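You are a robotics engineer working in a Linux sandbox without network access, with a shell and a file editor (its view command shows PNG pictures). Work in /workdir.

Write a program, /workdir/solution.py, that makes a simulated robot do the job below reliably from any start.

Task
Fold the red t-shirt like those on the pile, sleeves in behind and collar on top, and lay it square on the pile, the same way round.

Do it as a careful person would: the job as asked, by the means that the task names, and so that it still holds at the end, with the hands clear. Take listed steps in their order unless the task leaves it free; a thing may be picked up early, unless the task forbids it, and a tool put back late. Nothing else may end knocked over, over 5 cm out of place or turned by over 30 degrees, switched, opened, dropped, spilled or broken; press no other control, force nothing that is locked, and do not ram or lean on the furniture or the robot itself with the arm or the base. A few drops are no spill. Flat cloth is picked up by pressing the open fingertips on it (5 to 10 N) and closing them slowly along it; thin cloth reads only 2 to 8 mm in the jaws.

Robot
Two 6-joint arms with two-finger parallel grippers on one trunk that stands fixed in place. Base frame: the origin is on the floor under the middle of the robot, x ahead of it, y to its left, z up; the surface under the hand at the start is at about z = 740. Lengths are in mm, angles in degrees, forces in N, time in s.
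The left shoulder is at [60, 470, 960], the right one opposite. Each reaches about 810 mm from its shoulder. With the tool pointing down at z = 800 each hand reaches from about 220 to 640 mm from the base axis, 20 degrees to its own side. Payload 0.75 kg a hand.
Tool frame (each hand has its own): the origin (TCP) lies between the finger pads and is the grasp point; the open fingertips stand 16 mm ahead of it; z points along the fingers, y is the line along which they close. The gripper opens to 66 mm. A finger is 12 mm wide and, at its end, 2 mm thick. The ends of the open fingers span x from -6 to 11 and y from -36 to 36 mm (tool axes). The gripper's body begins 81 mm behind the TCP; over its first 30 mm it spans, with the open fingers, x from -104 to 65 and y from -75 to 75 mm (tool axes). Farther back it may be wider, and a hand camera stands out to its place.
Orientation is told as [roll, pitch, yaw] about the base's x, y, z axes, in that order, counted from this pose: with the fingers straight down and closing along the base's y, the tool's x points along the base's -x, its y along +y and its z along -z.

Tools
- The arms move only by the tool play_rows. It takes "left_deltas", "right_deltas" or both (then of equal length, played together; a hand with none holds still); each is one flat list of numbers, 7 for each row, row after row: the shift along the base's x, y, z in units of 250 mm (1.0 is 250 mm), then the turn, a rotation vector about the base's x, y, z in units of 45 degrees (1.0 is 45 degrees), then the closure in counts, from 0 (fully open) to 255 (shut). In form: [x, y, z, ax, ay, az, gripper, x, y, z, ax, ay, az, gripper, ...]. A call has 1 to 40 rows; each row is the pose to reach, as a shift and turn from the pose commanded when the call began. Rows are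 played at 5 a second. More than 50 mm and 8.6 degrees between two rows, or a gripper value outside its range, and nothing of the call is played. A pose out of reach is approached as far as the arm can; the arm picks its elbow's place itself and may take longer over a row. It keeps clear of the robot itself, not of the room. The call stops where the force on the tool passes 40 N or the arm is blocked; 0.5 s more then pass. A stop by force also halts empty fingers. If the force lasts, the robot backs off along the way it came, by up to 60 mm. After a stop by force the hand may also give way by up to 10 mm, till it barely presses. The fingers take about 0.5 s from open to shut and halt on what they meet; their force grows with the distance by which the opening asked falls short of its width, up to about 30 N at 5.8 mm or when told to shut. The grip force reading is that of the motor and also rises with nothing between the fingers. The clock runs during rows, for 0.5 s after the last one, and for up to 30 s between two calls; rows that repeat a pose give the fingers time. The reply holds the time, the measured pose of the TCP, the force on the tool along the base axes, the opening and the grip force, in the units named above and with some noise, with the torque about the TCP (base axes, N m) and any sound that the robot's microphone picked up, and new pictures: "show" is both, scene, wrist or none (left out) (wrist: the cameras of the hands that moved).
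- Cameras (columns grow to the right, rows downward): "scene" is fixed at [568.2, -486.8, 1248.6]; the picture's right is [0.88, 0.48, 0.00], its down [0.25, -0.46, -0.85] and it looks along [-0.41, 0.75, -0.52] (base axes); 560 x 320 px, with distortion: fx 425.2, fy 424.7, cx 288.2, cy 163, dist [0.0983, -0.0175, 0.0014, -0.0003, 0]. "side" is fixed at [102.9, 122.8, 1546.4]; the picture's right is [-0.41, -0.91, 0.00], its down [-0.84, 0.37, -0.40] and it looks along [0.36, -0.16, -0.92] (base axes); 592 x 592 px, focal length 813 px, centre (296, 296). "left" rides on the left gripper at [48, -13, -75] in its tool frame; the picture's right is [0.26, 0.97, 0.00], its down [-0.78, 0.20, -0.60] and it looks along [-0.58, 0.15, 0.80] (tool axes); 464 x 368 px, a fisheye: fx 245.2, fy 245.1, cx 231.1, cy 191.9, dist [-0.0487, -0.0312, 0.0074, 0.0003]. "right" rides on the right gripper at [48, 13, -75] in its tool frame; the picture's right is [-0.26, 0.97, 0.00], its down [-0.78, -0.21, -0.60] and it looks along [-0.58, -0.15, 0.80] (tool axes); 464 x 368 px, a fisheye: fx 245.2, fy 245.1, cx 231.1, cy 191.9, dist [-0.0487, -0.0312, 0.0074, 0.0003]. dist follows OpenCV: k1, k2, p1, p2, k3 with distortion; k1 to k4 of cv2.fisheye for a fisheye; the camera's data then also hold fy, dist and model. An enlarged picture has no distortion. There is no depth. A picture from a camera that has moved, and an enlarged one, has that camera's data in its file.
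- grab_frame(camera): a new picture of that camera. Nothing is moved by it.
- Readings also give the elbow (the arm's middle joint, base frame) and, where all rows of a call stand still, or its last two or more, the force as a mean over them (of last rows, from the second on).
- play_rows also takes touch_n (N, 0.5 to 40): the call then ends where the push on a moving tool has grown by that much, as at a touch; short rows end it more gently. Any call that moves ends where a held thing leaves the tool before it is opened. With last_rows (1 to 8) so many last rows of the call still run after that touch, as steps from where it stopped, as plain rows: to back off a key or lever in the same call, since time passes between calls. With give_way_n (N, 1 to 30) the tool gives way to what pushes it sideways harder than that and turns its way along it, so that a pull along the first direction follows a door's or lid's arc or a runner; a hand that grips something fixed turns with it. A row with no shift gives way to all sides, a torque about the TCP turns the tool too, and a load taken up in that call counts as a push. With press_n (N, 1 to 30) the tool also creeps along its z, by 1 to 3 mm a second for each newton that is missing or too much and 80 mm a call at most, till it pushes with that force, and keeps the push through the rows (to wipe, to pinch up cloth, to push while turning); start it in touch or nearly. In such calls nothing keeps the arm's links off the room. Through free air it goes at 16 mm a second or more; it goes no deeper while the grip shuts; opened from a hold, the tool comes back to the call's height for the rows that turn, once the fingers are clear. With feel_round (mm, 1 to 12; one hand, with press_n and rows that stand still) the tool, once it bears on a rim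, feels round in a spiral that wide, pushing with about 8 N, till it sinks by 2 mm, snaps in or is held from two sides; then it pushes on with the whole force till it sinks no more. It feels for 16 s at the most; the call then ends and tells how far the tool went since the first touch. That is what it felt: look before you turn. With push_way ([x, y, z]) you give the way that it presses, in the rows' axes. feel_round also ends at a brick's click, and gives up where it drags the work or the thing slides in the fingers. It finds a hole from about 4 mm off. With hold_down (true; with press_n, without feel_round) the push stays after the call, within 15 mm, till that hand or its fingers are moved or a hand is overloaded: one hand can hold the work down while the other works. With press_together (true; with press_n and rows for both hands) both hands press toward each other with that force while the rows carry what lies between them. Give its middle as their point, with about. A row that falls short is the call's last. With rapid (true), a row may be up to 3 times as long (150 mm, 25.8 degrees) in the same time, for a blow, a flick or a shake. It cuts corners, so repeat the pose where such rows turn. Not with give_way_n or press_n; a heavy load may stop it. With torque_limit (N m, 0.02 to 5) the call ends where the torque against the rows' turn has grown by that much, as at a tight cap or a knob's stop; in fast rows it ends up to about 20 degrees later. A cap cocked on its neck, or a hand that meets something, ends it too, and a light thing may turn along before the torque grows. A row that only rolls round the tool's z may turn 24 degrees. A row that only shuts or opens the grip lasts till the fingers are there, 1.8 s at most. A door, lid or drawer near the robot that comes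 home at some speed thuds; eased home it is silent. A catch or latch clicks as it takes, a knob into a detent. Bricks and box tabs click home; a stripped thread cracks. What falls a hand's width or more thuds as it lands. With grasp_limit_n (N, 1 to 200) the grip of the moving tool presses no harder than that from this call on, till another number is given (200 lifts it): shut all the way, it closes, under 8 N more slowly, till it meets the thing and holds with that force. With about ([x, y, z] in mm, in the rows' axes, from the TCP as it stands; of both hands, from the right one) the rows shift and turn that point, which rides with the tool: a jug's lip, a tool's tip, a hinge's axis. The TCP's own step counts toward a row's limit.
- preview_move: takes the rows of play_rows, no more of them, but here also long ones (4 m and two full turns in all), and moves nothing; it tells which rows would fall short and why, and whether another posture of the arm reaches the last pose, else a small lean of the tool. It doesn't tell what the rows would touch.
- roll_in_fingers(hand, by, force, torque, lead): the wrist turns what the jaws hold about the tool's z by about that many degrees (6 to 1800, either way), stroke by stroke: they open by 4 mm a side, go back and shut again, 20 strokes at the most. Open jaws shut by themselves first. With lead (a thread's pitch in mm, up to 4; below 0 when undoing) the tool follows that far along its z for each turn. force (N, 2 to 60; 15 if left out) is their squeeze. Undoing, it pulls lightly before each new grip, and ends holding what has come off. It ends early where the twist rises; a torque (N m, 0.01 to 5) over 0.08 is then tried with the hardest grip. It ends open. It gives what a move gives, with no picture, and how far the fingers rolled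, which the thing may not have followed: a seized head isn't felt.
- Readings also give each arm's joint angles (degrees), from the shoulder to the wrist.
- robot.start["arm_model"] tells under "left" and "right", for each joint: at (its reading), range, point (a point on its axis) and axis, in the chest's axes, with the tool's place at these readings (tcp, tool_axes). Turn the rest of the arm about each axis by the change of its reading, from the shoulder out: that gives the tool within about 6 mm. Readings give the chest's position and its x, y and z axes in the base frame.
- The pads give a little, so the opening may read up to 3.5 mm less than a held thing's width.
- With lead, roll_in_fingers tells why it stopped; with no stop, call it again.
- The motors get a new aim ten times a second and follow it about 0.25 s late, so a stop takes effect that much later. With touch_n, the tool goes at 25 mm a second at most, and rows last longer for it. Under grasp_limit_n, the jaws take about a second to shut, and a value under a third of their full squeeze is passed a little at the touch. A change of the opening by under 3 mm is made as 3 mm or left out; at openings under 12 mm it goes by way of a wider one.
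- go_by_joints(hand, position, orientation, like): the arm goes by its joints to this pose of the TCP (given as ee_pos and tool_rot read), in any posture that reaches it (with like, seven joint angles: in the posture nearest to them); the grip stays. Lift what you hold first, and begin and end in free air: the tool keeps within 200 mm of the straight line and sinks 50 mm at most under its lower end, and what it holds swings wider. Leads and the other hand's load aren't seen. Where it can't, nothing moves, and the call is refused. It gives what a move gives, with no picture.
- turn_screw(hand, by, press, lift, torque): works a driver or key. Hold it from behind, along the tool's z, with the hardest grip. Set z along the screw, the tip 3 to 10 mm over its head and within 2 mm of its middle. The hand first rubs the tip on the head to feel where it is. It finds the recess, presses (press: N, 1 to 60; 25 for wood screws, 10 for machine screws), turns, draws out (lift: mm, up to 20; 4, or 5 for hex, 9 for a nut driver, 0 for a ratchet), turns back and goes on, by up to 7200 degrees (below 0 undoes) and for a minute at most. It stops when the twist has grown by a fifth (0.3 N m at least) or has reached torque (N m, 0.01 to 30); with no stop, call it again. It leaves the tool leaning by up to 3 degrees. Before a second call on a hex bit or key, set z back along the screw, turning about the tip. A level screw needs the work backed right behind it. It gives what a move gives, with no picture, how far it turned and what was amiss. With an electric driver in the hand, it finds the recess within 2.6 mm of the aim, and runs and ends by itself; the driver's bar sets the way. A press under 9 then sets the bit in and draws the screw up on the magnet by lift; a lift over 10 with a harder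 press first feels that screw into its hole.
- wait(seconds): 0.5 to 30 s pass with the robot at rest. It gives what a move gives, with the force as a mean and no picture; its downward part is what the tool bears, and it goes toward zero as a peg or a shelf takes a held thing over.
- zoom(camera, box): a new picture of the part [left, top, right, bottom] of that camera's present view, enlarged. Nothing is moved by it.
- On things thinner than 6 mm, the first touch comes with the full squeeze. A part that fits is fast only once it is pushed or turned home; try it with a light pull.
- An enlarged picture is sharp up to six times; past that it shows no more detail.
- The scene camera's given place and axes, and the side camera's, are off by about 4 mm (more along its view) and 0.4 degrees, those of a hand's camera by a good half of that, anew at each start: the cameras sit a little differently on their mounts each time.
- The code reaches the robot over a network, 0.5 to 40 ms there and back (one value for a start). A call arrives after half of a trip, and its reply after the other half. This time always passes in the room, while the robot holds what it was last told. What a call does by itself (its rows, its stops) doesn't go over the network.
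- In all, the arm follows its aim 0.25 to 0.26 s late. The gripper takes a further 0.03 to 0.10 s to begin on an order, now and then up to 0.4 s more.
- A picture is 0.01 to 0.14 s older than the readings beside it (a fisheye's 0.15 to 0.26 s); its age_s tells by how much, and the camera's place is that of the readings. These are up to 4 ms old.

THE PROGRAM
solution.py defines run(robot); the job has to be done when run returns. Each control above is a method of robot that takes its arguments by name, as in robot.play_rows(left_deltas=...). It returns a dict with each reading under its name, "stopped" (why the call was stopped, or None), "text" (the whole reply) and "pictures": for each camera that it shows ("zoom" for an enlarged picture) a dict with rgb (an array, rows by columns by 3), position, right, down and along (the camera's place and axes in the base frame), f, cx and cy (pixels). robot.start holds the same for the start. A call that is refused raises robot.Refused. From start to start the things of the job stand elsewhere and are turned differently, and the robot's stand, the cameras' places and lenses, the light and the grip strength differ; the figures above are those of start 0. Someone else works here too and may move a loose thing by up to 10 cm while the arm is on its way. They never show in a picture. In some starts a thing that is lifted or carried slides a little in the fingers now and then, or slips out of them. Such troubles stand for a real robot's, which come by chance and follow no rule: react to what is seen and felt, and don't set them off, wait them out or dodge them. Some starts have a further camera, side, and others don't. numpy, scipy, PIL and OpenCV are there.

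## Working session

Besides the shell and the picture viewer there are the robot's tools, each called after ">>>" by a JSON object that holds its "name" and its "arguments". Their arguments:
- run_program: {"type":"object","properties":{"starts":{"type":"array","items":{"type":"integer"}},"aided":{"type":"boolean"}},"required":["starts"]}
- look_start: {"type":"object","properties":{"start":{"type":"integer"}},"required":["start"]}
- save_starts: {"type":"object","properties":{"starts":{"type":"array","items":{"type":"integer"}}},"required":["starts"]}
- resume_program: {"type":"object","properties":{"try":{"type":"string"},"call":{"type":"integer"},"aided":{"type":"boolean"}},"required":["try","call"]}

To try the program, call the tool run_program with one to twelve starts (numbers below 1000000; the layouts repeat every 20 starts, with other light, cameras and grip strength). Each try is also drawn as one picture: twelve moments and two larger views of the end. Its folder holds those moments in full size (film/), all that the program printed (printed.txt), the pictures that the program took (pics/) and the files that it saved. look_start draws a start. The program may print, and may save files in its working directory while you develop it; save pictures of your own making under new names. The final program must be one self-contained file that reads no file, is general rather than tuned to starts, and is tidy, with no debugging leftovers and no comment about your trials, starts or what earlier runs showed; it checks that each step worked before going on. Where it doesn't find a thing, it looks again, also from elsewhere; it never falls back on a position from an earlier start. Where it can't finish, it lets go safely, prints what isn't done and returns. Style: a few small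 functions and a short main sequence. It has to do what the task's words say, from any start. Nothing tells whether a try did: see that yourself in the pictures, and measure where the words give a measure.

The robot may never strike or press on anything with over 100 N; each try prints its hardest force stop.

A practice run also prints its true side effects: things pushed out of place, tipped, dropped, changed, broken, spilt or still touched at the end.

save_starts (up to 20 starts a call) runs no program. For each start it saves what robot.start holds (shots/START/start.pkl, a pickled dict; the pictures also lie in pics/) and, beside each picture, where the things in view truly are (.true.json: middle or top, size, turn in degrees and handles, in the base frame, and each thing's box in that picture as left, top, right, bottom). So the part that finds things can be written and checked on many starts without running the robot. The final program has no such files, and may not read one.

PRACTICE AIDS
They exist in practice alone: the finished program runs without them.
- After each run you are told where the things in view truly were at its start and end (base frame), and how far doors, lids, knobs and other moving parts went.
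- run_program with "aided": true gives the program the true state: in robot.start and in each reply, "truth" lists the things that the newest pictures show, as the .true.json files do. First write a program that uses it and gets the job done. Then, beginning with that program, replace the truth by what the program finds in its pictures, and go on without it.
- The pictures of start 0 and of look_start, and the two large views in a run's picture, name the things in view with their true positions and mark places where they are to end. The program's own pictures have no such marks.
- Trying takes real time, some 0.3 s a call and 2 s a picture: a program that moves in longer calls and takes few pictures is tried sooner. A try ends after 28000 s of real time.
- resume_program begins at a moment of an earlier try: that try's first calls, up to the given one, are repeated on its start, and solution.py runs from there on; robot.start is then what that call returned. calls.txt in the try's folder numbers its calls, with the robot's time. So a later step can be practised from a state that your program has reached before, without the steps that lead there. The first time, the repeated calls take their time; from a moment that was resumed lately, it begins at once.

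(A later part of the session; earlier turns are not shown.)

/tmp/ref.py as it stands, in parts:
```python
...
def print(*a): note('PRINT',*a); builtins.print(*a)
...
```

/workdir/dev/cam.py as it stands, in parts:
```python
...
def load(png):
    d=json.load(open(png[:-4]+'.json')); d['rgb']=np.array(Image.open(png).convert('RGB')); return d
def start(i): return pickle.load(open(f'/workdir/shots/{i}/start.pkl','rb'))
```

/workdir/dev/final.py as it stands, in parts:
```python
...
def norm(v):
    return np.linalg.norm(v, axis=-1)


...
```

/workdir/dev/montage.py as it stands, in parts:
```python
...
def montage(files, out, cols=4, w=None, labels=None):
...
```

```bash
cd /workdir/dev; cat mock.py; cat ../runs/025_start11014/pics/002_left.json; echo; cat ../runs/025_start11014/pics/003_right.json; python3 - <<'E'
from PIL import Image
import glob
fs=sorted(glob.glob('/workdir/runs/025_start11014/pics/00[2-5]*.png'))
ims=[Image.open(f).convert('RGB') for f in fs]
W=sum(i.width for i in ims[:2]);
m=Image.new('RGB',(1160,980))
m.paste(ims[0],(0,0));m.paste(ims[1],(470,0));m.paste(ims[2],(0,380));m.paste(ims[3],(565,380))
m.save('m1.png')
E
```

```text
import sys,os,pickle,numpy as np,cv2
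from scipy.spatial.transform import Rotation as Rot
from cam import start
st=int(sys.argv[1]); os.makedirs('/tmp/mock',exist_ok=True); os.chdir('/tmp/mock'); open('log.txt','w').close()
G={}; exec(compile(open(os.environ.get('SRC','/workdir/solution.py')).read(),'solution.py','exec'),G)
D=G['FINGERS_DOWN']
class Arm:
    def __init__(s,m):
        s.m=m; s.q0=np.radians(m['at']); s.q=s.q0.copy(); s.ax=np.array(m['axis']); s.pt=np.array(m['point'])+[0,0,960]
        s.p0=np.array(m['tcp'])+[0,0,960]; s.R0=Rot.from_matrix(np.array(m['tool_axes']).T); s.rng=np.array(m['range']); s.ext=np.array([[999.,-999]]*7)
    def fk(s,q):
        R=np.eye(3); t=np.zeros(3); A=[];Pt=[]
        for i in range(7):
            A.append(R@s.ax[i]); Pt.append(R@s.pt[i]+t)
            r=Rot.from_rotvec(s.ax[i]*(q[i]-s.q0[i])).as_matrix(); t=t+R@(s.pt[i]-r@s.pt[i]); R=R@r
        p=R@s.p0+t; A=np.array(A); return p,Rot.from_matrix(R)*s.R0,np.vstack([np.cross(A,p-np.array(Pt)).T,A.T*200])
    def ik(s,p,R):
        for _ in range(30):
            a,b,J=s.fk(s.q); e=np.r_[p-a,(R*b.inv()).as_rotvec()*200]
            if np.linalg.norm(e)<.3: break
            s.q=s.q+np.clip(np.linalg.solve(J.T@J+30*np.eye(7),J.T@e),-.3,.3)
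        d=np.degrees(s.q); s.ext[:,0]=np.minimum(s.ext[:,0],d); s.ext[:,1]=np.maximum(s.ext[:,1],d)
        bad=[i for i in range(7) if i!=2 and not s.rng[i,0]+1.5<d[i]<s.rng[i,1]-1.5]
        return (bad,d.round(),round(np.linalg.norm(e))) if bad or np.linalg.norm(e)>2 else None
CALLS=[]
class Robot:
    class Refused(Exception): pass
    def __init__(s):
        s.start=start(st); s.t=0; s.n=0
        import json,glob
        tr=[t for f in glob.glob(f'/workdir/shots/{st}/pics/*.true.json') for t in (lambda d: d if isinstance(d,list) else d.get('things',d))(json.load(open(f)))]
        s.start['truth']=tr; s.r={k:v for k,v in s.start.items() if k!='pictures'}
        s.arm={h:Arm(s.start['arm_model'][h]) for h in ('left','right')}
        s.cam={}
        for h in s.arm:
            p=s.start['pictures'][h]; R=Rot.from_euler('xyz',s.r[h+'_tool_rot'],degrees=True).as_matrix()
            s.cam[h]=(R.T@(np.array(p['position'])-s.r[h+'_ee_pos']),{k:R.T@p[k] for k in('right','down','along')})
    def play_rows(s,**kw):
        CALLS.append(kw)
        for h in s.arm:
            if h+'_deltas' not in kw: continue
            rows=np.array(kw[h+'_deltas']).reshape(-1,7); assert len(rows)<=40
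            d=np.diff(np.vstack([np.zeros(7),rows]),axis=0); assert np.linalg.norm(d[:,:3],axis=1).max()*250<50,'long'
            p0=np.array(s.r[h+'_ee_pos']); R0=Rot.from_euler('xyz',s.r[h+'_tool_rot'],degrees=True); told=False; Rp=R0
            for row in rows:
                p=p0+row[:3]*250; R=Rot.from_rotvec(np.radians(row[3:6]*45))*R0; assert np.degrees((R*Rp.inv()).magnitude())<8.6; Rp=R
                b=s.arm[h].ik(p,R*D)
                if b and not told:
                    f=sys._getframe(1)
                    while f.f_code.co_name in('move','must','play'): f=f.f_back
                    print('LIMIT',f.f_code.co_name,f.f_lineno,h,p.round(),b); told=True
            s.r[h+'_ee_pos']=list(p); s.r[h+'_tool_rot']=list(R.as_euler('xyz',degrees=True)); s.r[h+'_wrist_force']=[0,0,7]; s.r[h+'_finger_gap']=max(5.5,66*(1-rows[-1,6]/255))
        os.environ.get('ROWS') and print(sys._getframe(3).f_code.co_name,len(rows),end='; '); s.t+=len(rows)*.2+.5; s.n+=1; s.r['time_s']=s.t; s.r['text']=''; s.r['stopped']=None; return dict(s.r)
    def grab_frame(s,camera):
        p=dict(s.start['pictures'][camera]); s.n+=1
        if camera in s.cam:
            R=Rot.from_euler('xyz',s.r[camera+'_tool_rot'],degrees=True).as_matrix(); o,A=s.cam[camera]
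            p['position']=list(R@o+s.r[camera+'_ee_pos']); p.update({k:list(R@v) for k,v in A.items()})
        im=np.full_like(p['rgb'],(200,180,140))
        for poly,z in WORLD():
            X=np.dstack(np.meshgrid(np.arange(poly[:,0].min(),poly[:,0].max(),.5),np.arange(poly[:,1].min(),poly[:,1].max(),.5)))
            m=np.zeros(X.shape[:2],np.uint8); cv2.fillPoly(m,[np.int32((poly-X[0,0])*2)],1); Q=X[m>0]
            u,v=G['pixels'](p,np.c_[Q,np.full(len(Q),z)]); u=np.int32(u+.5); v=np.int32(v+.5); ok=(u>=0)&(v>=0)&(u<im.shape[1])&(v<im.shape[0])
            k=np.zeros(im.shape[:2],np.uint8); k[v[ok],u[ok]]=1; im[cv2.morphologyEx(k,cv2.MORPH_CLOSE,np.ones((3,3)))>0]=(190,70,65)
        p['rgb']=im; return {**s.r,'pictures':{camera:p}}
true=G['Shirt'](np.array([190.,0,0]),{}); rb=Robot()
pl=max((t for t in rb.start['truth'] if t['name'].startswith('folded')),key=lambda t:t['centre'][2],default=dict(centre=[456,-419,792],yaw=-113)); PILE=np.array([*pl['centre'][:2],pl['yaw']+90])
PILE=np.array(eval(os.environ['PILE']),float) if os.environ.get('PILE') else PILE
W={'t':true}
def WORLD(): return [(W['t'].outline(),W['t'].z),(G['place'](PILE,np.array([(-115,-95),(115,-95),(115,95),(-115,95.)])),802)]
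_v,_f=G['survey'],G['fold']
def survey(arms,thing,anywhere=False):
    if sys._getframe(1).f_code.co_name=='slide': W['t'].pose=thing.pose.copy()
    return _v(arms,thing,anywhere)
def fold(arms,shirt,grips,flights,crease,pose,*z,**k):
    r=_f(arms,shirt,grips,flights,crease,pose,*z,**k); true.pose=pose.copy(); a,b=crease
    if abs(b[1])>.5: true.sides['left' if a[1]>0 else 'right']=np.array([abs(a[1]),abs(a[1])])
    else: W['t']=G['Packet'](np.r_[G['place'](pose,(108,0)),pose[2]+180],12 if 'PILE_HEIGHT' in G else 753)
    return r
_t=G['trail']
def trail(a,b,held):
    r=_t(a,b,held); p=np.array(r[0]); print('  tow end miss',G['turned'](p[-1,:2]-G['place'](b,held),-b[2]).round(),round(r[1][-1]-b[2],1),'len',round(np.linalg.norm(np.diff(p[:,:2],axis=0),axis=1).sum()),'x',p[:,0].min().round(),p[:,0].max().round(),'y',p[:,1].min().round(),p[:,1].max().round()); return r
G['survey'],G['fold'],G['trail']=survey,fold,trail
G['run'](rb); print(st,'time',round(rb.t),'calls',rb.n,'pile',PILE)
if len(sys.argv)>2:
    for h in rb.arm: print(h,rb.arm[h].ext.round().T)
pickle.dump(CALLS,open(os.environ.get('OUT','calls.pkl'),'wb'))
{"position": [250.8, 186.7, 1099.4], "right": [-0.2586, 0.966, 0.005], "down": [0.7755, 0.2046, 0.5973], "along": [0.5759, 0.1583, -0.8021], "f": 245.2, "cx": 231.1, "cy": 191.9, "fy": 245.1, "dist": [-0.0487, -0.0312, 0.0074, 0.0003], "model": "fisheye", "age_s": 0.199}
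{"position": [253.4, -184.7, 1100.7], "right": [0.2584, 0.966, -0.0029], "down": [0.778, -0.2063, 0.5934], "along": [0.5727, -0.1557, -0.8049], "f": 245.2, "cx": 231.1, "cy": 191.9, "fy": 245.1, "dist": [-0.0487, -0.0312, 0.0074, 0.0003], "model": "fisheye", "age_s": 0.227}
```

View /workdir/dev/m1.png

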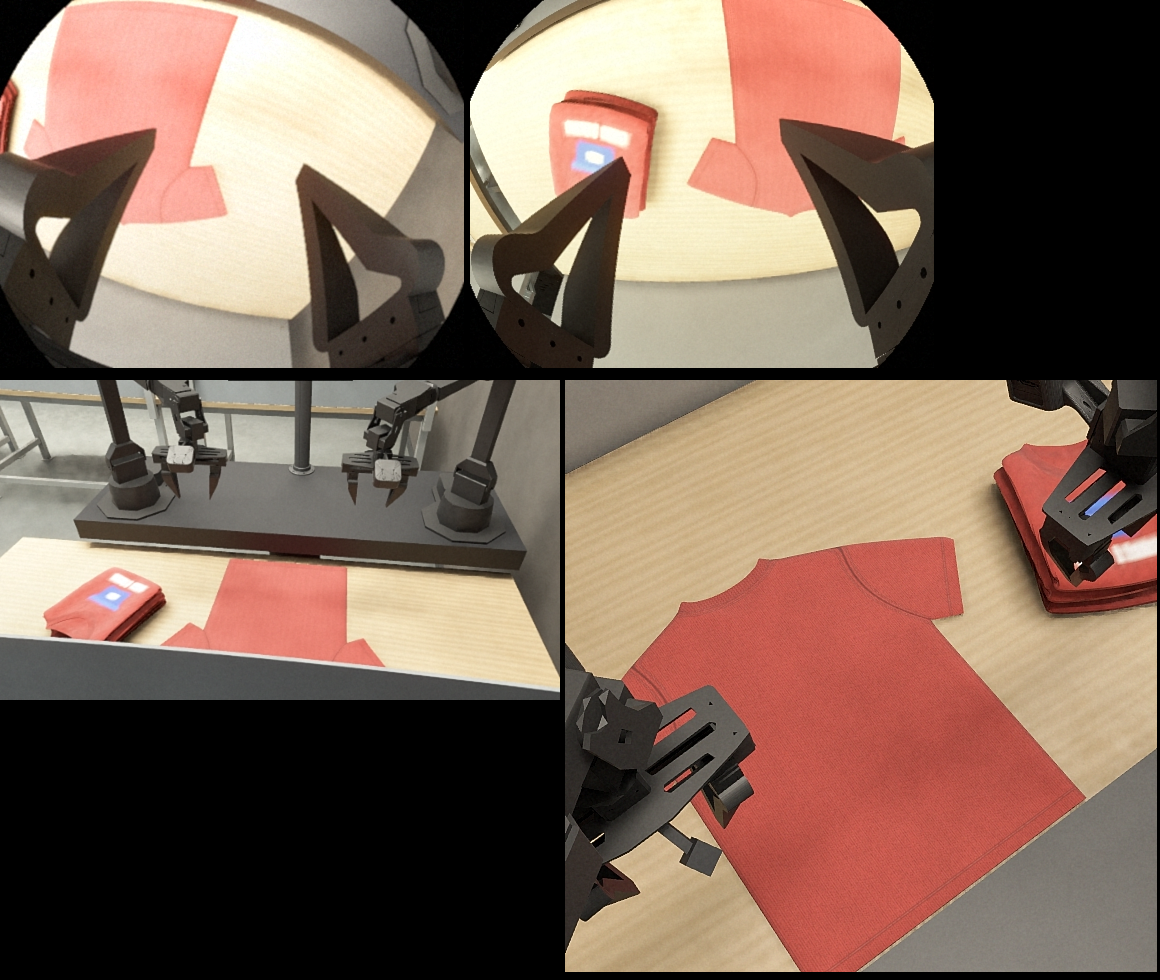

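```bash
cd /workdir/dev; cat > t11.py <<'E'
import sys,json,glob,numpy as np
from PIL import Image
from cam import start
G={}; exec(compile(open('/workdir/dev/final.py').read(),'solution.py','exec'),G)
class R:
    def __init__(s): s.start=start(11014); s.r=dict(s.start)
    def play_rows(s,**k):
        for h in ('left','right'):
            d=np.array(k[h+'_deltas']).reshape(-1,7); dd=np.diff(np.vstack([np.zeros(7),d]),axis=0)
            print(h,len(d),(np.linalg.norm(dd[:,:3],axis=1)*250).round(1)[:6],(np.linalg.norm(dd[:,3:6],axis=1)*45).round(1)[:6])
        s.n=getattr(s,'n',0)+1
        if s.n==2: raise SystemExit
        s.r.update(left_ee_pos=[299,200,1025],right_ee_pos=[301,-198,1026],left_tool_rot=[0,0,0],right_tool_rot=[0,0,0],stopped=None,text='')
        return s.r
    def grab_frame(s,camera):
        f=glob.glob(f'/workdir/runs/025_start11014/pics/00[2-5]_{camera}.png')[0]
        p=json.load(open(f[:-4]+'.json')); p['rgb']=np.array(Image.open(f).convert('RGB')); return {'pictures':{camera:p}}
_l=G['Arms'].learn_skew
def ls(s,a,b):
    _l(s,a,b); print('skew',a['hand'],np.degrees(s.skew[a['hand']].as_rotvec()).round(1))
G['Arms'].learn_skew=ls
G['run'](R())
E
python3 t11.py
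```

```text
left 4 [28.8 28.8  0.   0. ] [0.6 0.6 0.  0. ]
right 4 [35.3 35.3  0.   0. ] [0.6 0.6 0.  0. ]
skew left [-4.4 -0.3  2.4]
skew right [-4.6 -0.5  7.4]
left 40 [4.  4.5 4.5 4.5 4.5 4.5] [5.1 0.  0.  0.  0.  0. ]
right 40 [4.6 5.3 5.3 5.3 5.3 5.3] [8.7 0.  0.  0.  0.  0. ]Traceback (most recent call last):
  File "solution.py", line 843, in run
    shirt = insist(fold_side, arms, shirt, 'right')
  File "solution.py", line 831, in insist
    return step(arms, thing, *details)
  File "solution.py", line 754, in fold_side
    slide(arms, shirt, vec(228, -100 * s, 0), {other: (vec(325, -170 * s), 0), hand: (vec(70, -75 * s), 0)})
    ~~~~~^^^^^^^^^^^^^^^^^^^^^^^^^^^^^^^^^^^^^^^^^^^^^^^^^^^^^^^^^^^^^^^^^^^^^^^^^^^^^^^^^^^^^^^^^^^^^^^^^^^
  File "solution.py", line 586, in slide
    arms.move({h: [waypoint(h, 0, 110), waypoint(h, 0, 23, 3), waypoint(h, 0, 0, 3), to(),
    ~~~~~~~~~^^^^^^^^^^^^^^^^^^^^^^^^^^^^^^^^^^^^^^^^^^^^^^^^^^^^^^^^^^^^^^^^^^^^^^^^^^^^^
                   *(waypoint(h, share, 0) for share in shares), to(), waypoint(h, 1, 110, 3)] for h in spots})
                   ^^^^^^^^^^^^^^^^^^^^^^^^^^^^^^^^^^^^^^^^^^^^^^^^^^^^^^^^^^^^^^^^^^^^^^^^^^^^^^^^^^^^^^^^^^^^
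  File "solution.py", line 237, in move
    done = self.play({h: rows[h][:40] for h in rows})
  File "solution.py", line 220, in play
    self.reading = self.robot.play_rows(**{h + '_deltas': self.deltas(h, aims[h]) for h in aims})
                   ~~~~~~~~~~~~~~~~~~~~^^^^^^^^^^^^^^^^^^^^^^^^^^^^^^^^^^^^^^^^^^^^^^^^^^^^^^^^^^
  File "/workdir/dev/t11.py", line 12, in play_rows
    if s.n==2: raise SystemExit
               ^^^^^^^^^^^^^^^^
SystemExit

During handling of the above exception, another exception occurred:

Traceback (most recent call last):
  File "/workdir/dev/t11.py", line 22, in <module>
    G['run'](R())
    ~~~~~~~~^^^^^
  File "solution.py", line 853, in run
    except (Trouble, robot.Refused) as trouble:
                     ^^^^^^^^^^^^^
AttributeError: 'R' object has no attribute 'Refused'
```

```bash
cd /workdir/dev; python3 ev.py 025 1004 2005 3006 4007 5008 6009 7010 8011 9012 10013 12017; python3 wd.py 025_start1004 025_start2005 025_start3006 025_start4007 025_start5008 025_start6009 025_start7010 025_start8011 025_start9012 025_start10013 025_start12017 2>&1 | tail -15; cat wd.py
```

```text
1004 nudges 0 fit err [-5.  1.  1.] rear/front/right/left over [ 4.  0.  6. -4.] [ 2. -2. 10. -4.]
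2005 nudges 0 fit err [ 1.  0. -1.] rear/front/right/left over [ 4. -4.  8.  2.] [ 2. -2. 10.  2.]
3006 nudges 1 fit err [-3.  3. -2.] rear/front/right/left over [18. -6. 10. -2.] [12. -2.  8. -2.]
4007 nudges 1 fit err [-4.  7.  1.] rear/front/right/left over [ 6. -4. 16. 14.] [ 4. -8. 16. 14.]
5008 nudges 0 fit err [-2.  4. -2.] rear/front/right/left over [22. -6. 14. -8.] [ 10. -10.  10.  -6.]
6009 nudges 0 fit err [-3.  1.  1.] rear/front/right/left over [10. -4. 22. 16.] [ 6. -8. 24. 16.]
7010 nudges 1 fit err [ 3. -1. -2.] rear/front/right/left over [-0. -2. 16.  4.] [-0. -4. 14.  2.]
8011 nudges 1 fit err [ 7. -2. -3.] rear/front/right/left over [-6. -4.  2.  0.] [ 4. -4.  6.  0.]
9012 nudges 1 fit err [-4. -0. -5.] rear/front/right/left over [ 6. -4. 10. 16.] [10. -0. 16.  8.]
10013 nudges 0 fit err [-5.  1. -0.] rear/front/right/left over [ 8. -0.  0. -0.] [ 8. -2.  0. -4.]
12017 nudges 0 fit err [-1. -2.  6.] rear/front/right/left over [ 12. -12.  12.  -0.] [ 8. -8.  8.  6.]
025_start1004 [[170, 439], [184, 232], [185, 232]]
025_start2005 [[171, 440], [193, 228], [195, 227]]
025_start3006 [[170, 444], [185, 233], [192, 233]]
025_start4007 [[171, 440], [200, 227], [207, 221]]
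025_start5008 [[174, 437], [185, 233], [189, 238]]
025_start6009 [[174, 439], [215, 232], [225, 234]]
025_start7010 [[168, 371], [190, 227], [153, 262]]
025_start8011 [[174, 440], [181, 226], [186, 227]]
025_start9012 [[168, 435], [216, 231], [214, 233]]
025_start10013 [[165, 443], [183, 210], [183, 210]]
025_start12017 [[172, 423], [187, 232], [185, 237]]
# width profiles from the side camera: strip, after collar fold, after turn
import sys,glob,cv2,numpy as np
from cam import load,topview; from montage import montage
import final as F
ims=[];L=[]; np.set_printoptions(precision=0,suppress=True,sign=' ')
def blob(p,z):
    g=np.dstack(np.meshgrid(np.arange(260,-260,-1.),np.arange(700,170,-1.)))[...,::-1]; p['position']=np.array(p['position']); p['map']=F.cloth_map(p['rgb'])
    m=F.cloth_at(p,g,z)>0; n,lab,stats,_=cv2.connectedComponentsWithStats(np.uint8(m)); m=lab==1+np.argmax(stats[1:,4])
    return np.float32(g[m])
for a in sys.argv[1:]:
    d=f'/workdir/runs/{a}/pics/'; fs=sorted(glob.glob(d+'*_side.png')); out=[]
    if not fs: continue
    P=[load(f) for f in fs[1:]]; B=[blob(p,750) for p in P]; R=[cv2.minAreaRect(b) for b in B]
    k=[i for i,r in enumerate(R) if max(r[1])<300]
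    if not k: continue
    for i in (k[0]-1,k[0],k[-1]):
        c=R[i][0]; ims.append(topview(P[i],z=750,x0=c[0]-(230 if i<k[0] else 150),x1=c[0]+(230 if i<k[0] else 150),y0=c[1]-(230 if i<k[0] else 150),y1=c[1]+(230 if i<k[0] else 150),s=1.3)); L.append(f'{a[-3:]} {sorted(np.int32(R[i][1]).tolist())}'); out.append(sorted(np.int32(R[i][1]).tolist()))
    print(a,out)
montage(ims,'/workdir/dev/m1.png',6,300,L)
```

View /workdir/dev/m1.png

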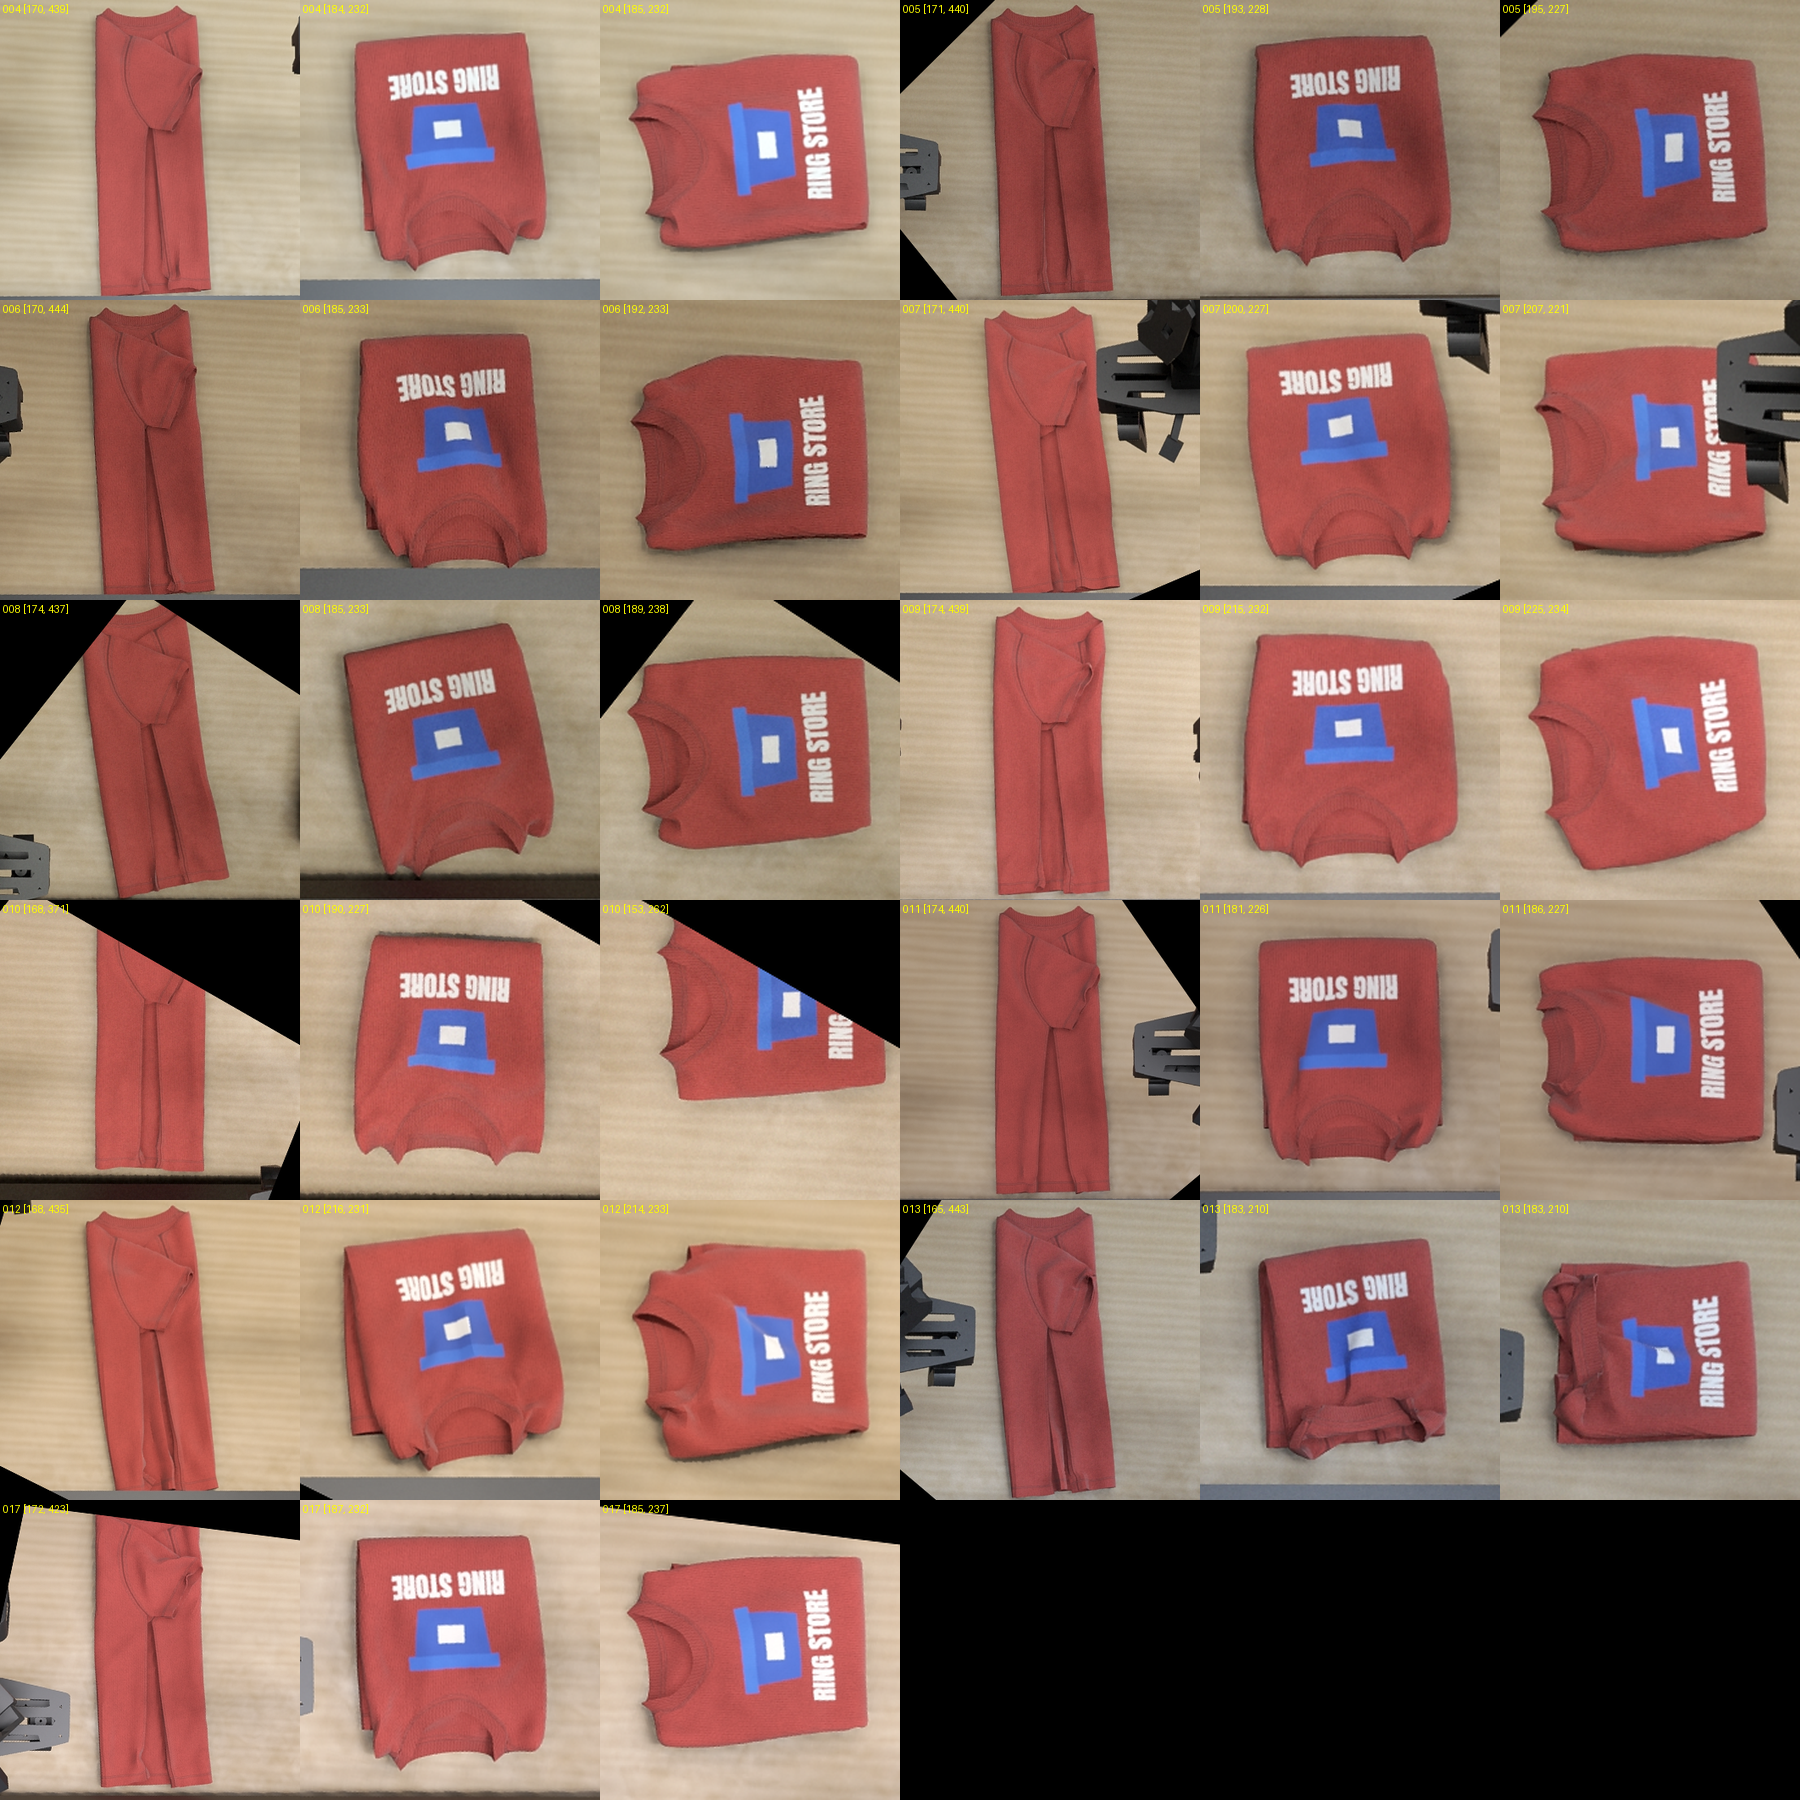

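```bash
cd /workdir; ls dev | tr '\n' ' '; echo; ls runs | sed 's/_.*//' | uniq -c | tr '\n' ' '; for r in $(ls runs | sed 's/_.*//' | uniq); do d=$(ls -d runs/${r}_* | head -1); echo "== $d"; grep -n -i -E "arc ?=|arc'|steps ?= ?2" $d/solution.py | tail -3 | cut -c1-260; done
```

```text
a_base.py ac.py act1.py act2.py at.py b_act.py c_dev.py cam.py ck.py e1.py e10.py e11.py e12.py e13.py e14.py e15.py e16.py e17.py e18.py e2.py e3.py e4.py e5.py e6.py e7.py e8.py e9.py ev.py ex.py final.py hm.py lefts.py lib0.py lib1.py ln.py m1.png m2.png m3.png mf.py mix.py mk.py mock.py montage.py off.py old_a11.py old_a13.py old_a14.py old_a16.py old_a17.py old_a22.py old_b10.py old_b11.py old_b13.py old_b14.py old_b16.py old_b17.py old_b19.py old_b20.py old_b21.py old_b22.py old_b9.py piles.py pk.py pr.py pt.py pv.py rg.py rp.py rw.py sd.py see.py sf.py sh.py st.py st1.py st2.py st3.py st4.py st5.py stages.py sv.py t1.py t11.py t2.py t3.py t4.py t5.py tb.py tc.py te.py tf.py tl.py tops.py tp.py tv.py vis1.py wd.py widths.txt wr.py zs.py 
      1 002       3 004      12 005      12 006      12 007      12 008      12 009      12 010      12 011      12 012      12 013      12 014      12 016      12 017       1 018      12 019      12 020      12 021      12 022      12 023      12 024      12 025 == runs/002_start19
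== runs/004_start119
== runs/005_start1
== runs/006_start1
== runs/007_start1
== runs/008_start1
== runs/009_start1
545:  hv=62,hlean=14,hgap=44,hbite=30,htilt=4,hstay=0,harc=0.75,hland=22,hb=-5,hsweep=25,
551: dict(tilt=2,htilt=2,x2=258,harc=0.55,edge='fold',clean=10,cstay=-0.7,cgap=50,cbite=36),
554: dict(stay=-0.5,tilt=6,hstay=-0.5,harc=0.95,ctilt=25,cstay=0.3,cbow=30),
== runs/010_start1
438:            tip = at(a + (b - a) * t, radius * g['arc'] * (1 - abs(2 * t - 1) ** 1.5) + g['carry'] * (1 - t) + g['land'] * t)
462:                        arc=P['arc1'], land=14, follow=0, beyond=P['b1'], sweep=25),
464:                         arc=P['arc2'], land=8, follow=P['follow'], beyond=P['b2'], sweep=20)}
== runs/011_start1
438:            tip = at(a + (b - a) * t, radius * g['arc'] * (1 - abs(2 * t - 1) ** 1.5) + g['carry'] * (1 - t) + g['land'] * t)
462:                        arc=P['arc1'], land=14, follow=0, beyond=P['b1'], sweep=25),
464:                         arc=P['arc2'], land=8, follow=P['follow'], beyond=P['b2'], sweep=20)}
== runs/012_start1
700:  kin=16,ka=22,klean=10,kgap=42,kbite=28,ktilt=4,karc=0.85,kpow=1.3,kland=20,kb=0,ksweep=22,kwide=2,ktwist=1,kx=235,
709: dict(ch=140,clean=25,karc=0.7,kpow=1.5,inset=(40,35)),
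710: dict(CORNER,ch=140,clean=25,karc=0.95,kpow=1.15,spin=6),
== runs/013_start10
585:                        arc=P['karc'], pow=P['kpow'], land=P['kland'], follow=0, out=P['kout'], beyond=P['kb'], sweep=P['ksweep'], n=22, wide=P['kwide'], twist=P['ktwist'])
712:  ka=45,klean=0,kgap=50,kbite=36,ktilt=8,kstay=0.7,karc=0.85,kpow=1.3,kland=24,kb=24,ksweep=24,kwide=2,ktwist=1,kx=245,kkeep=0.5,kout=15,
717:LOW=dict(karc=0.35,kpow=2); MID=dict(karc=0.58,kpow=1.7); BIG=dict(kgap=60,kbite=46); SMALL=dict(kgap=42,kbite=28)
== runs/014_start10
727: dict(H=210,karc=1.05),
733: dict(H=240,karc=0.85,kpow=2,ktwist=0.4),
734: dict(H=180,karc=1.05,kpow=2,kb=24,psi=70),
== runs/016_start10
613:        flights[h] = Flight(P['karc'], P['kland'], beyond=P['kb'], roundness=P['kpow'], twist=P['ktwist'], lean=(P['kfollow'], s * P['kout']),
735:  ka=33,kgap=52,kbite=38,ktilt=5,kstay=0.7,karc=0.95,kpow=2,kland=32,kb=14,ksweep=24,kwide=4,ktwist=0.6,kx=245,kkeep=0.5,kout=15,kfollow=0,
== runs/017_start0
623:        flights[h] = Flight(P['karc'], P['kland'], beyond=P['kb'], roundness=2, twist=0.6, lean=(0, 15 * s), wide=P['kwide'], keep=0.5)
804:BASE=dict(s=0.7,arc1=0.65,b1=-4,tw1=1,dx1=0,kgap=52,kbite=38,karc=0.95,kland=32,kb=24,kwide=4,
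== runs/018_start18
== runs/019_start10
657:        flights[h] = Flight(P['karc'], P['kland'], beyond=P['kb'], roundness=2, twist=0.6, lean=(0, 15 * s), wide=P['kwide'], keep=0.5)
841:BASE=dict(s=0.84,arc1=0.65,b1=-4,tw1=1,dx1=0,kgap=52,kbite=38,karc=0.95,kland=32,kb=24,kwide=4,pull=1,
844:T=[dict(),dict(pull=0),dict(karc=0.85),dict(pull=0,karc=0.85)]
== runs/020_start14
677:        flights[h] = Flight(P['karc'], P['kland'], beyond=P['kb'], roundness=2, twist=0.6, lean=(0, 15 * s), wide=P['kwide'])
886:BASE=dict(s=0.84,arc1=0.65,b1=-4,tw1=1.15,kgap=52,kbite=38,karc=0.9,kland=32,kb=24,kwide=4,
== runs/021_start14
679:        flights[h] = Flight(P['karc'], P['kland'], beyond=P['kb'], roundness=2, twist=0.6, lean=(0, 15 * s), wide=P['kwide'])
888:BASE=dict(s=0.84,arc1=0.65,b1=-4,tw1=1.15,kgap=52,kbite=38,karc=0.9,kland=32,kb=33,kwide=4,slant=40,
== runs/022_start13
677:        flights[h] = Flight(P['karc'], P['kland'], beyond=P['kb'], roundness=2, twist=0.6, lean=(0, 15 * s), wide=P['kwide'])
907:BASE=dict(s=0.84,arc1=0.65,b1=-4,b2=4,tw1=1.15,kgap=52,kbite=38,karc=0.9,kland=32,kb=31,kwide=4,slant=40,most=36,
== runs/023_start0
677:        flights[h] = Flight(P['karc'], P['kland'], beyond=P['kb'], roundness=2, twist=0.6, lean=(0, 15 * s), wide=P['kwide'])
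912:BASE=dict(s=0.84,arc1=0.65,b1=-4,b2=4,tw1=1.15,kgap=52,kbite=38,karc=0.9,kland=32,kb=31,kwide=4,slant=40,most=36,
== runs/024_start212
760:               other: Flight(arc=0.8, landing=16, beyond=4, lean=(0, -25 * s))}
777:        flights[h] = Flight(arc=0.9, landing=32, beyond=31, roundness=2, twist=0.6, lean=(0, 15 * s), wide=4)
779:    fold(arms, shirt, grips, flights, crease, pose, steps=22, carry=18, guide=onto_hem)
== runs/025_start10013
760:               other: Flight(arc=0.8, landing=16, beyond=4, lean=(0, -25 * s))}
777:        flights[h] = Flight(arc=0.9, landing=32, beyond=31, roundness=2, twist=0.6, lean=(0, 15 * s), wide=4)
779:    fold(arms, shirt, grips, flights, crease, pose, steps=22, carry=18, guide=onto_hem)
```

```bash
cd /workdir; cat runs/025_start6009/calls.txt | awk '{printf "%s:%s:%s ", $1,$2,substr($4,1,4)}'; echo; ls runs/025_start6009/pics | grep png | tr '\n' ' '; ls -la --time-style=full-iso runs/025_*/printed.txt runs/024_start223/printed.txt; nproc; cat dev/cam.py dev/montage.py dev/mix.py
```

```text
1:1.8:play 2:1.8:grab 3:1.8:grab 4:1.9:grab 5:1.9:grab 6:7.9:play 7:11.3:play 8:11.3:grab 9:11.3:grab 10:11.4:grab 11:11.4:grab 12:14.4:play 13:14.4:grab 14:14.5:grab 15:15.8:play 16:17.1:play 17:19.5:play 18:20.6:play 19:22.4:play 20:26.0:play 21:28.4:play 22:32.1:play 23:32.2:grab 24:32.2:grab 25:32.2:grab 26:32.3:grab 27:38.7:play 28:41.5:play 29:41.5:grab 30:41.5:grab 31:41.6:grab 32:41.6:grab 33:44.7:play 34:44.7:grab 35:44.7:grab 36:46.1:play 37:47.4:play 38:49.8:play 39:50.7:play 40:52.4:play 41:56.0:play 42:58.3:play 43:62.1:play 44:62.1:grab 45:62.1:grab 46:62.2:grab 47:62.2:grab 48:67.7:play 49:67.7:grab 50:67.7:grab 51:69.1:play 52:70.5:play 53:72.7:play 54:73.7:play 55:75.3:play 56:78.8:play 57:78.8:grab 58:78.8:grab 59:81.4:play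 60:83.9:play 61:87.1:play 62:87.1:grab 63:87.1:grab 64:87.2:grab 65:87.2:grab 66:95.1:play 67:98.3:play 68:98.3:grab 69:98.3:grab 70:98.4:grab 71:98.4:grab 72:100.8:play 73:100.9:grab 74:103.0:play 75:103.0:grab 76:104.5:play 77:104.6:grab 78:107.8:play 79:107.9:grab 80:109.2:play 81:110.5:play 82:112.8:play 83:113.7:play 84:122.4:play 85:125.3:play 86:132.1:play 87:134.0:play 88:134.0:grab 89:135.8:play 90:135.8:grab 91:137.7:play 
000_left.png 000_right.png 000_scene.png 000_side.png 002_left.png 003_right.png 004_scene.png 005_side.png 009_left.png 010_right.png 011_scene.png 012_side.png 014_right.png 015_left.png 027_left.png 028_right.png 029_scene.png 030_side.png 034_left.png 035_right.png 036_scene.png 037_side.png 039_left.png 040_right.png 052_left.png 053_right.png 054_scene.png 055_side.png 058_left.png 059_right.png 068_left.png 069_right.png 074_left.png 075_right.png 076_scene.png 077_side.png 081_left.png 082_right.png 083_scene.png 084_side.png 086_right.png 088_right.png 091_right.png 093_right.png 105_right.png 107_right.png -rw-r--r-- 1 agent agent 42 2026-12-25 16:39:39.758902736 +0000 runs/024_start223/printed.txt
-rw-r--r-- 1 agent agent 42 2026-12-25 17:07:17.514944657 +0000 runs/025_start10013/printed.txt
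-rw-r--r-- 1 agent agent 42 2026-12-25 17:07:32.362945032 +0000 runs/025_start1004/printed.txt
-rw-r--r-- 1 agent agent 96 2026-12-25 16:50:52.502919748 +0000 runs/025_start11014/printed.txt
-rw-r--r-- 1 agent agent 42 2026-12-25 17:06:22.010943253 +0000 runs/025_start12017/printed.txt
-rw-r--r-- 1 agent agent 42 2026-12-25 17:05:16.482941596 +0000 runs/025_start2005/printed.txt
-rw-r--r-- 1 agent agent 42 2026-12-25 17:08:09.134945962 +0000 runs/025_start3006/printed.txt
-rw-r--r-- 1 agent agent 42 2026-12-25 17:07:17.982944668 +0000 runs/025_start4007/printed.txt
-rw-r--r-- 1 agent agent 42 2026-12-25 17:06:05.194942828 +0000 runs/025_start5008/printed.txt
-rw-r--r-- 1 agent agent 89 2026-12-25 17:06:31.462943492 +0000 runs/025_start6009/printed.txt
-rw-r--r-- 1 agent agent 42 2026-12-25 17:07:10.690944484 +0000 runs/025_start7010/printed.txt
-rw-r--r-- 1 agent agent 42 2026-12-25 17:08:28.426946450 +0000 runs/025_start8011/printed.txt
-rw-r--r-- 1 agent agent 89 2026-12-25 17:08:19.598946227 +0000 runs/025_start9012/printed.txt
2
import numpy as np, cv2, pickle, json
from PIL import Image
def project(pic, P):
    P=np.asarray(P,float)
    R=np.array([pic['right'],pic['down'],pic['along']],float)
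    c=(P-np.asarray(pic['position'],float))@R.T
    z=c[...,2]; model=pic.get('model'); fx=pic['f']; fy=pic.get('fy',fx)
    if model=='fisheye':
        r=np.hypot(c[...,0],c[...,1])+1e-9
        th=np.arctan2(r,z); k=pic['dist']; t2=th*th
        d=th*(1+t2*(k[0]+t2*(k[1]+t2*(k[2]+t2*k[3]))))
        x=c[...,0]/r*d; y=c[...,1]/r*d; ok=th<1.2
    else:
        zz=np.maximum(z,1e-3); x=c[...,0]/zz; y=c[...,1]/zz; r2=x*x+y*y; ok=(z>1)&(r2<1.5)
        if model=='radial':
            k1,k2,p1,p2,k3=pic['dist']; g=1+r2*(k1+r2*(k2+r2*k3))
            x,y=x*g+2*p1*x*y+p2*(r2+2*x*x), y*g+p1*(r2+2*y*y)+2*p2*x*y
    u=fx*x+pic['cx']; v=fy*y+pic['cy']
    return np.stack([np.where(ok,u,-1e4),np.where(ok,v,-1e4)],-1)
def topview(pic,z=742,x0=100,x1=750,y0=-620,y1=350,s=1.0):
    # row 0 = x1 (far), col 0 = y1 (left)
    xs=np.arange(x1,x0,-s); ys=np.arange(y1,y0,-s)
    X,Y=np.meshgrid(xs,ys,indexing='ij')
    uv=project(pic,np.stack([X,Y,np.full_like(X,z)],-1)).astype(np.float32)-0.5
    return cv2.remap(np.ascontiguousarray(pic['rgb']),uv[...,0],uv[...,1],cv2.INTER_LINEAR)
def grid(im,x0=100,x1=750,y0=-620,y1=350,s=1.0,step=100):
    im=im.copy()
    for x in range(int(np.ceil(x0/step))*step,int(x1),step):
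        r=int((x1-x)/s); cv2.line(im,(0,r),(im.shape[1],r),(0,255,255),1); cv2.putText(im,str(x),(2,r-2),0,0.4,(0,255,255))
    for y in range(int(np.ceil(y0/step))*step,int(y1),step):
        c=int((y1-y)/s); cv2.line(im,(c,0),(c,im.shape[0]),(0,255,255),1); cv2.putText(im,str(y),(c+2,12),0,0.4,(0,255,255))
    return im
def load(png):
    d=json.load(open(png[:-4]+'.json')); d['rgb']=np.array(Image.open(png).convert('RGB')); return d
def start(i): return pickle.load(open(f'/workdir/shots/{i}/start.pkl','rb'))
import sys, numpy as np
from PIL import Image, ImageDraw
def montage(files, out, cols=4, w=None, labels=None):
    ims=[Image.open(f).convert('RGB') if isinstance(f,str) else Image.fromarray(f) for f in files]
    if w: ims=[i.resize((w,int(i.height*w/i.width)),Image.LANCZOS) for i in ims]
    W=max(i.width for i in ims);H=max(i.height for i in ims)
    rows=(len(ims)+cols-1)//cols
    M=Image.new('RGB',(W*cols,H*rows))
    for k,i in enumerate(ims):
        M.paste(i,((k%cols)*W,(k//cols)*H))
        lab=labels[k] if labels else (files[k][-28:] if isinstance(files[k],str) else str(k))
        ImageDraw.Draw(M).text(((k%cols)*W+3,(k//cols)*H+3),lab,fill=(255,255,0))
    M.save(out)
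if __name__=='__main__':
    montage(sys.argv[4:],sys.argv[1],int(sys.argv[2]),int(sys.argv[3]) or None)
import sys,glob
from cam import *; from montage import montage
run=sys.argv[1]; ims=[];L=[]; what=sys.argv[2].split(','); cols=int(sys.argv[3]); w=int(sys.argv[4])
for st in sys.argv[5:]:
    d=f'/workdir/runs/{run}_start{st}/pics/'
    for k in what:
        cam={'s':'side','l':'left','r':'right','e':'right','c':'scene'}[k[0]]; fs=sorted(glob.glob(d+f'*_{cam}.png'))
        try: f=fs[int(k[1:] or -1)]
        except IndexError: ims.append(np.zeros((300,330,3),np.uint8)); L.append(''); continue
        p=load(f); c=p['position']
        if k[0]=='s': im=topview(p,z=750,x0=190,x1=690,y0=-275,y1=275,s=1.6)
        elif k[0]=='e':
            import re
            t=open(f'/workdir/runs/{run}_start{st}/printed.txt').read()
            im=topview(p,z=815,x0=c[0]-250,x1=c[0]+130,y0=c[1]-210,y1=c[1]+210,s=1.25)
        elif k[0]=='c': im=p['rgb'][:,:350]
        else: im=p['rgb'][0:320,55:405]
        ims.append(im); L.append(f'{st} {f[-len(cam)-8:-4]}')
montage(ims,'/workdir/dev/m1.png',cols,w,L)
```

```bash
cd /workdir/dev; cat > fl.py <<'E'
# pre-pinch and in-flight wrist pictures of the collar fold
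import sys,glob,json,numpy as np
from cam import *; from montage import montage
ims=[];L=[]
for a in sys.argv[1:]:
    d=f'/workdir/runs/{a}/pics/'; fs=sorted(glob.glob(d+'*_left.png'))
    P=[load(f) for f in fs]
    k=[i for i in range(1,len(P)) if P[i-1]['position'][0]>480 and P[i-1]['position'][2]<920 and P[i]['position'][2]>950 and abs(P[i]['position'][1])<170][-1]
    for i in (k-1,k):
        n=int(fs[i].split('/')[-1][:3]); ims+= [P[i]['rgb'],load(d+f'{n+1:03d}_right.png')['rgb']]; L+=[a+' L',a+' R']
montage(ims,'/workdir/dev/m1.png',4,440,L)
E
python3 fl.py 025_start6009 025_start9012 025_start10013 025_start1004 025_start8011
```

```text
(no output)
```

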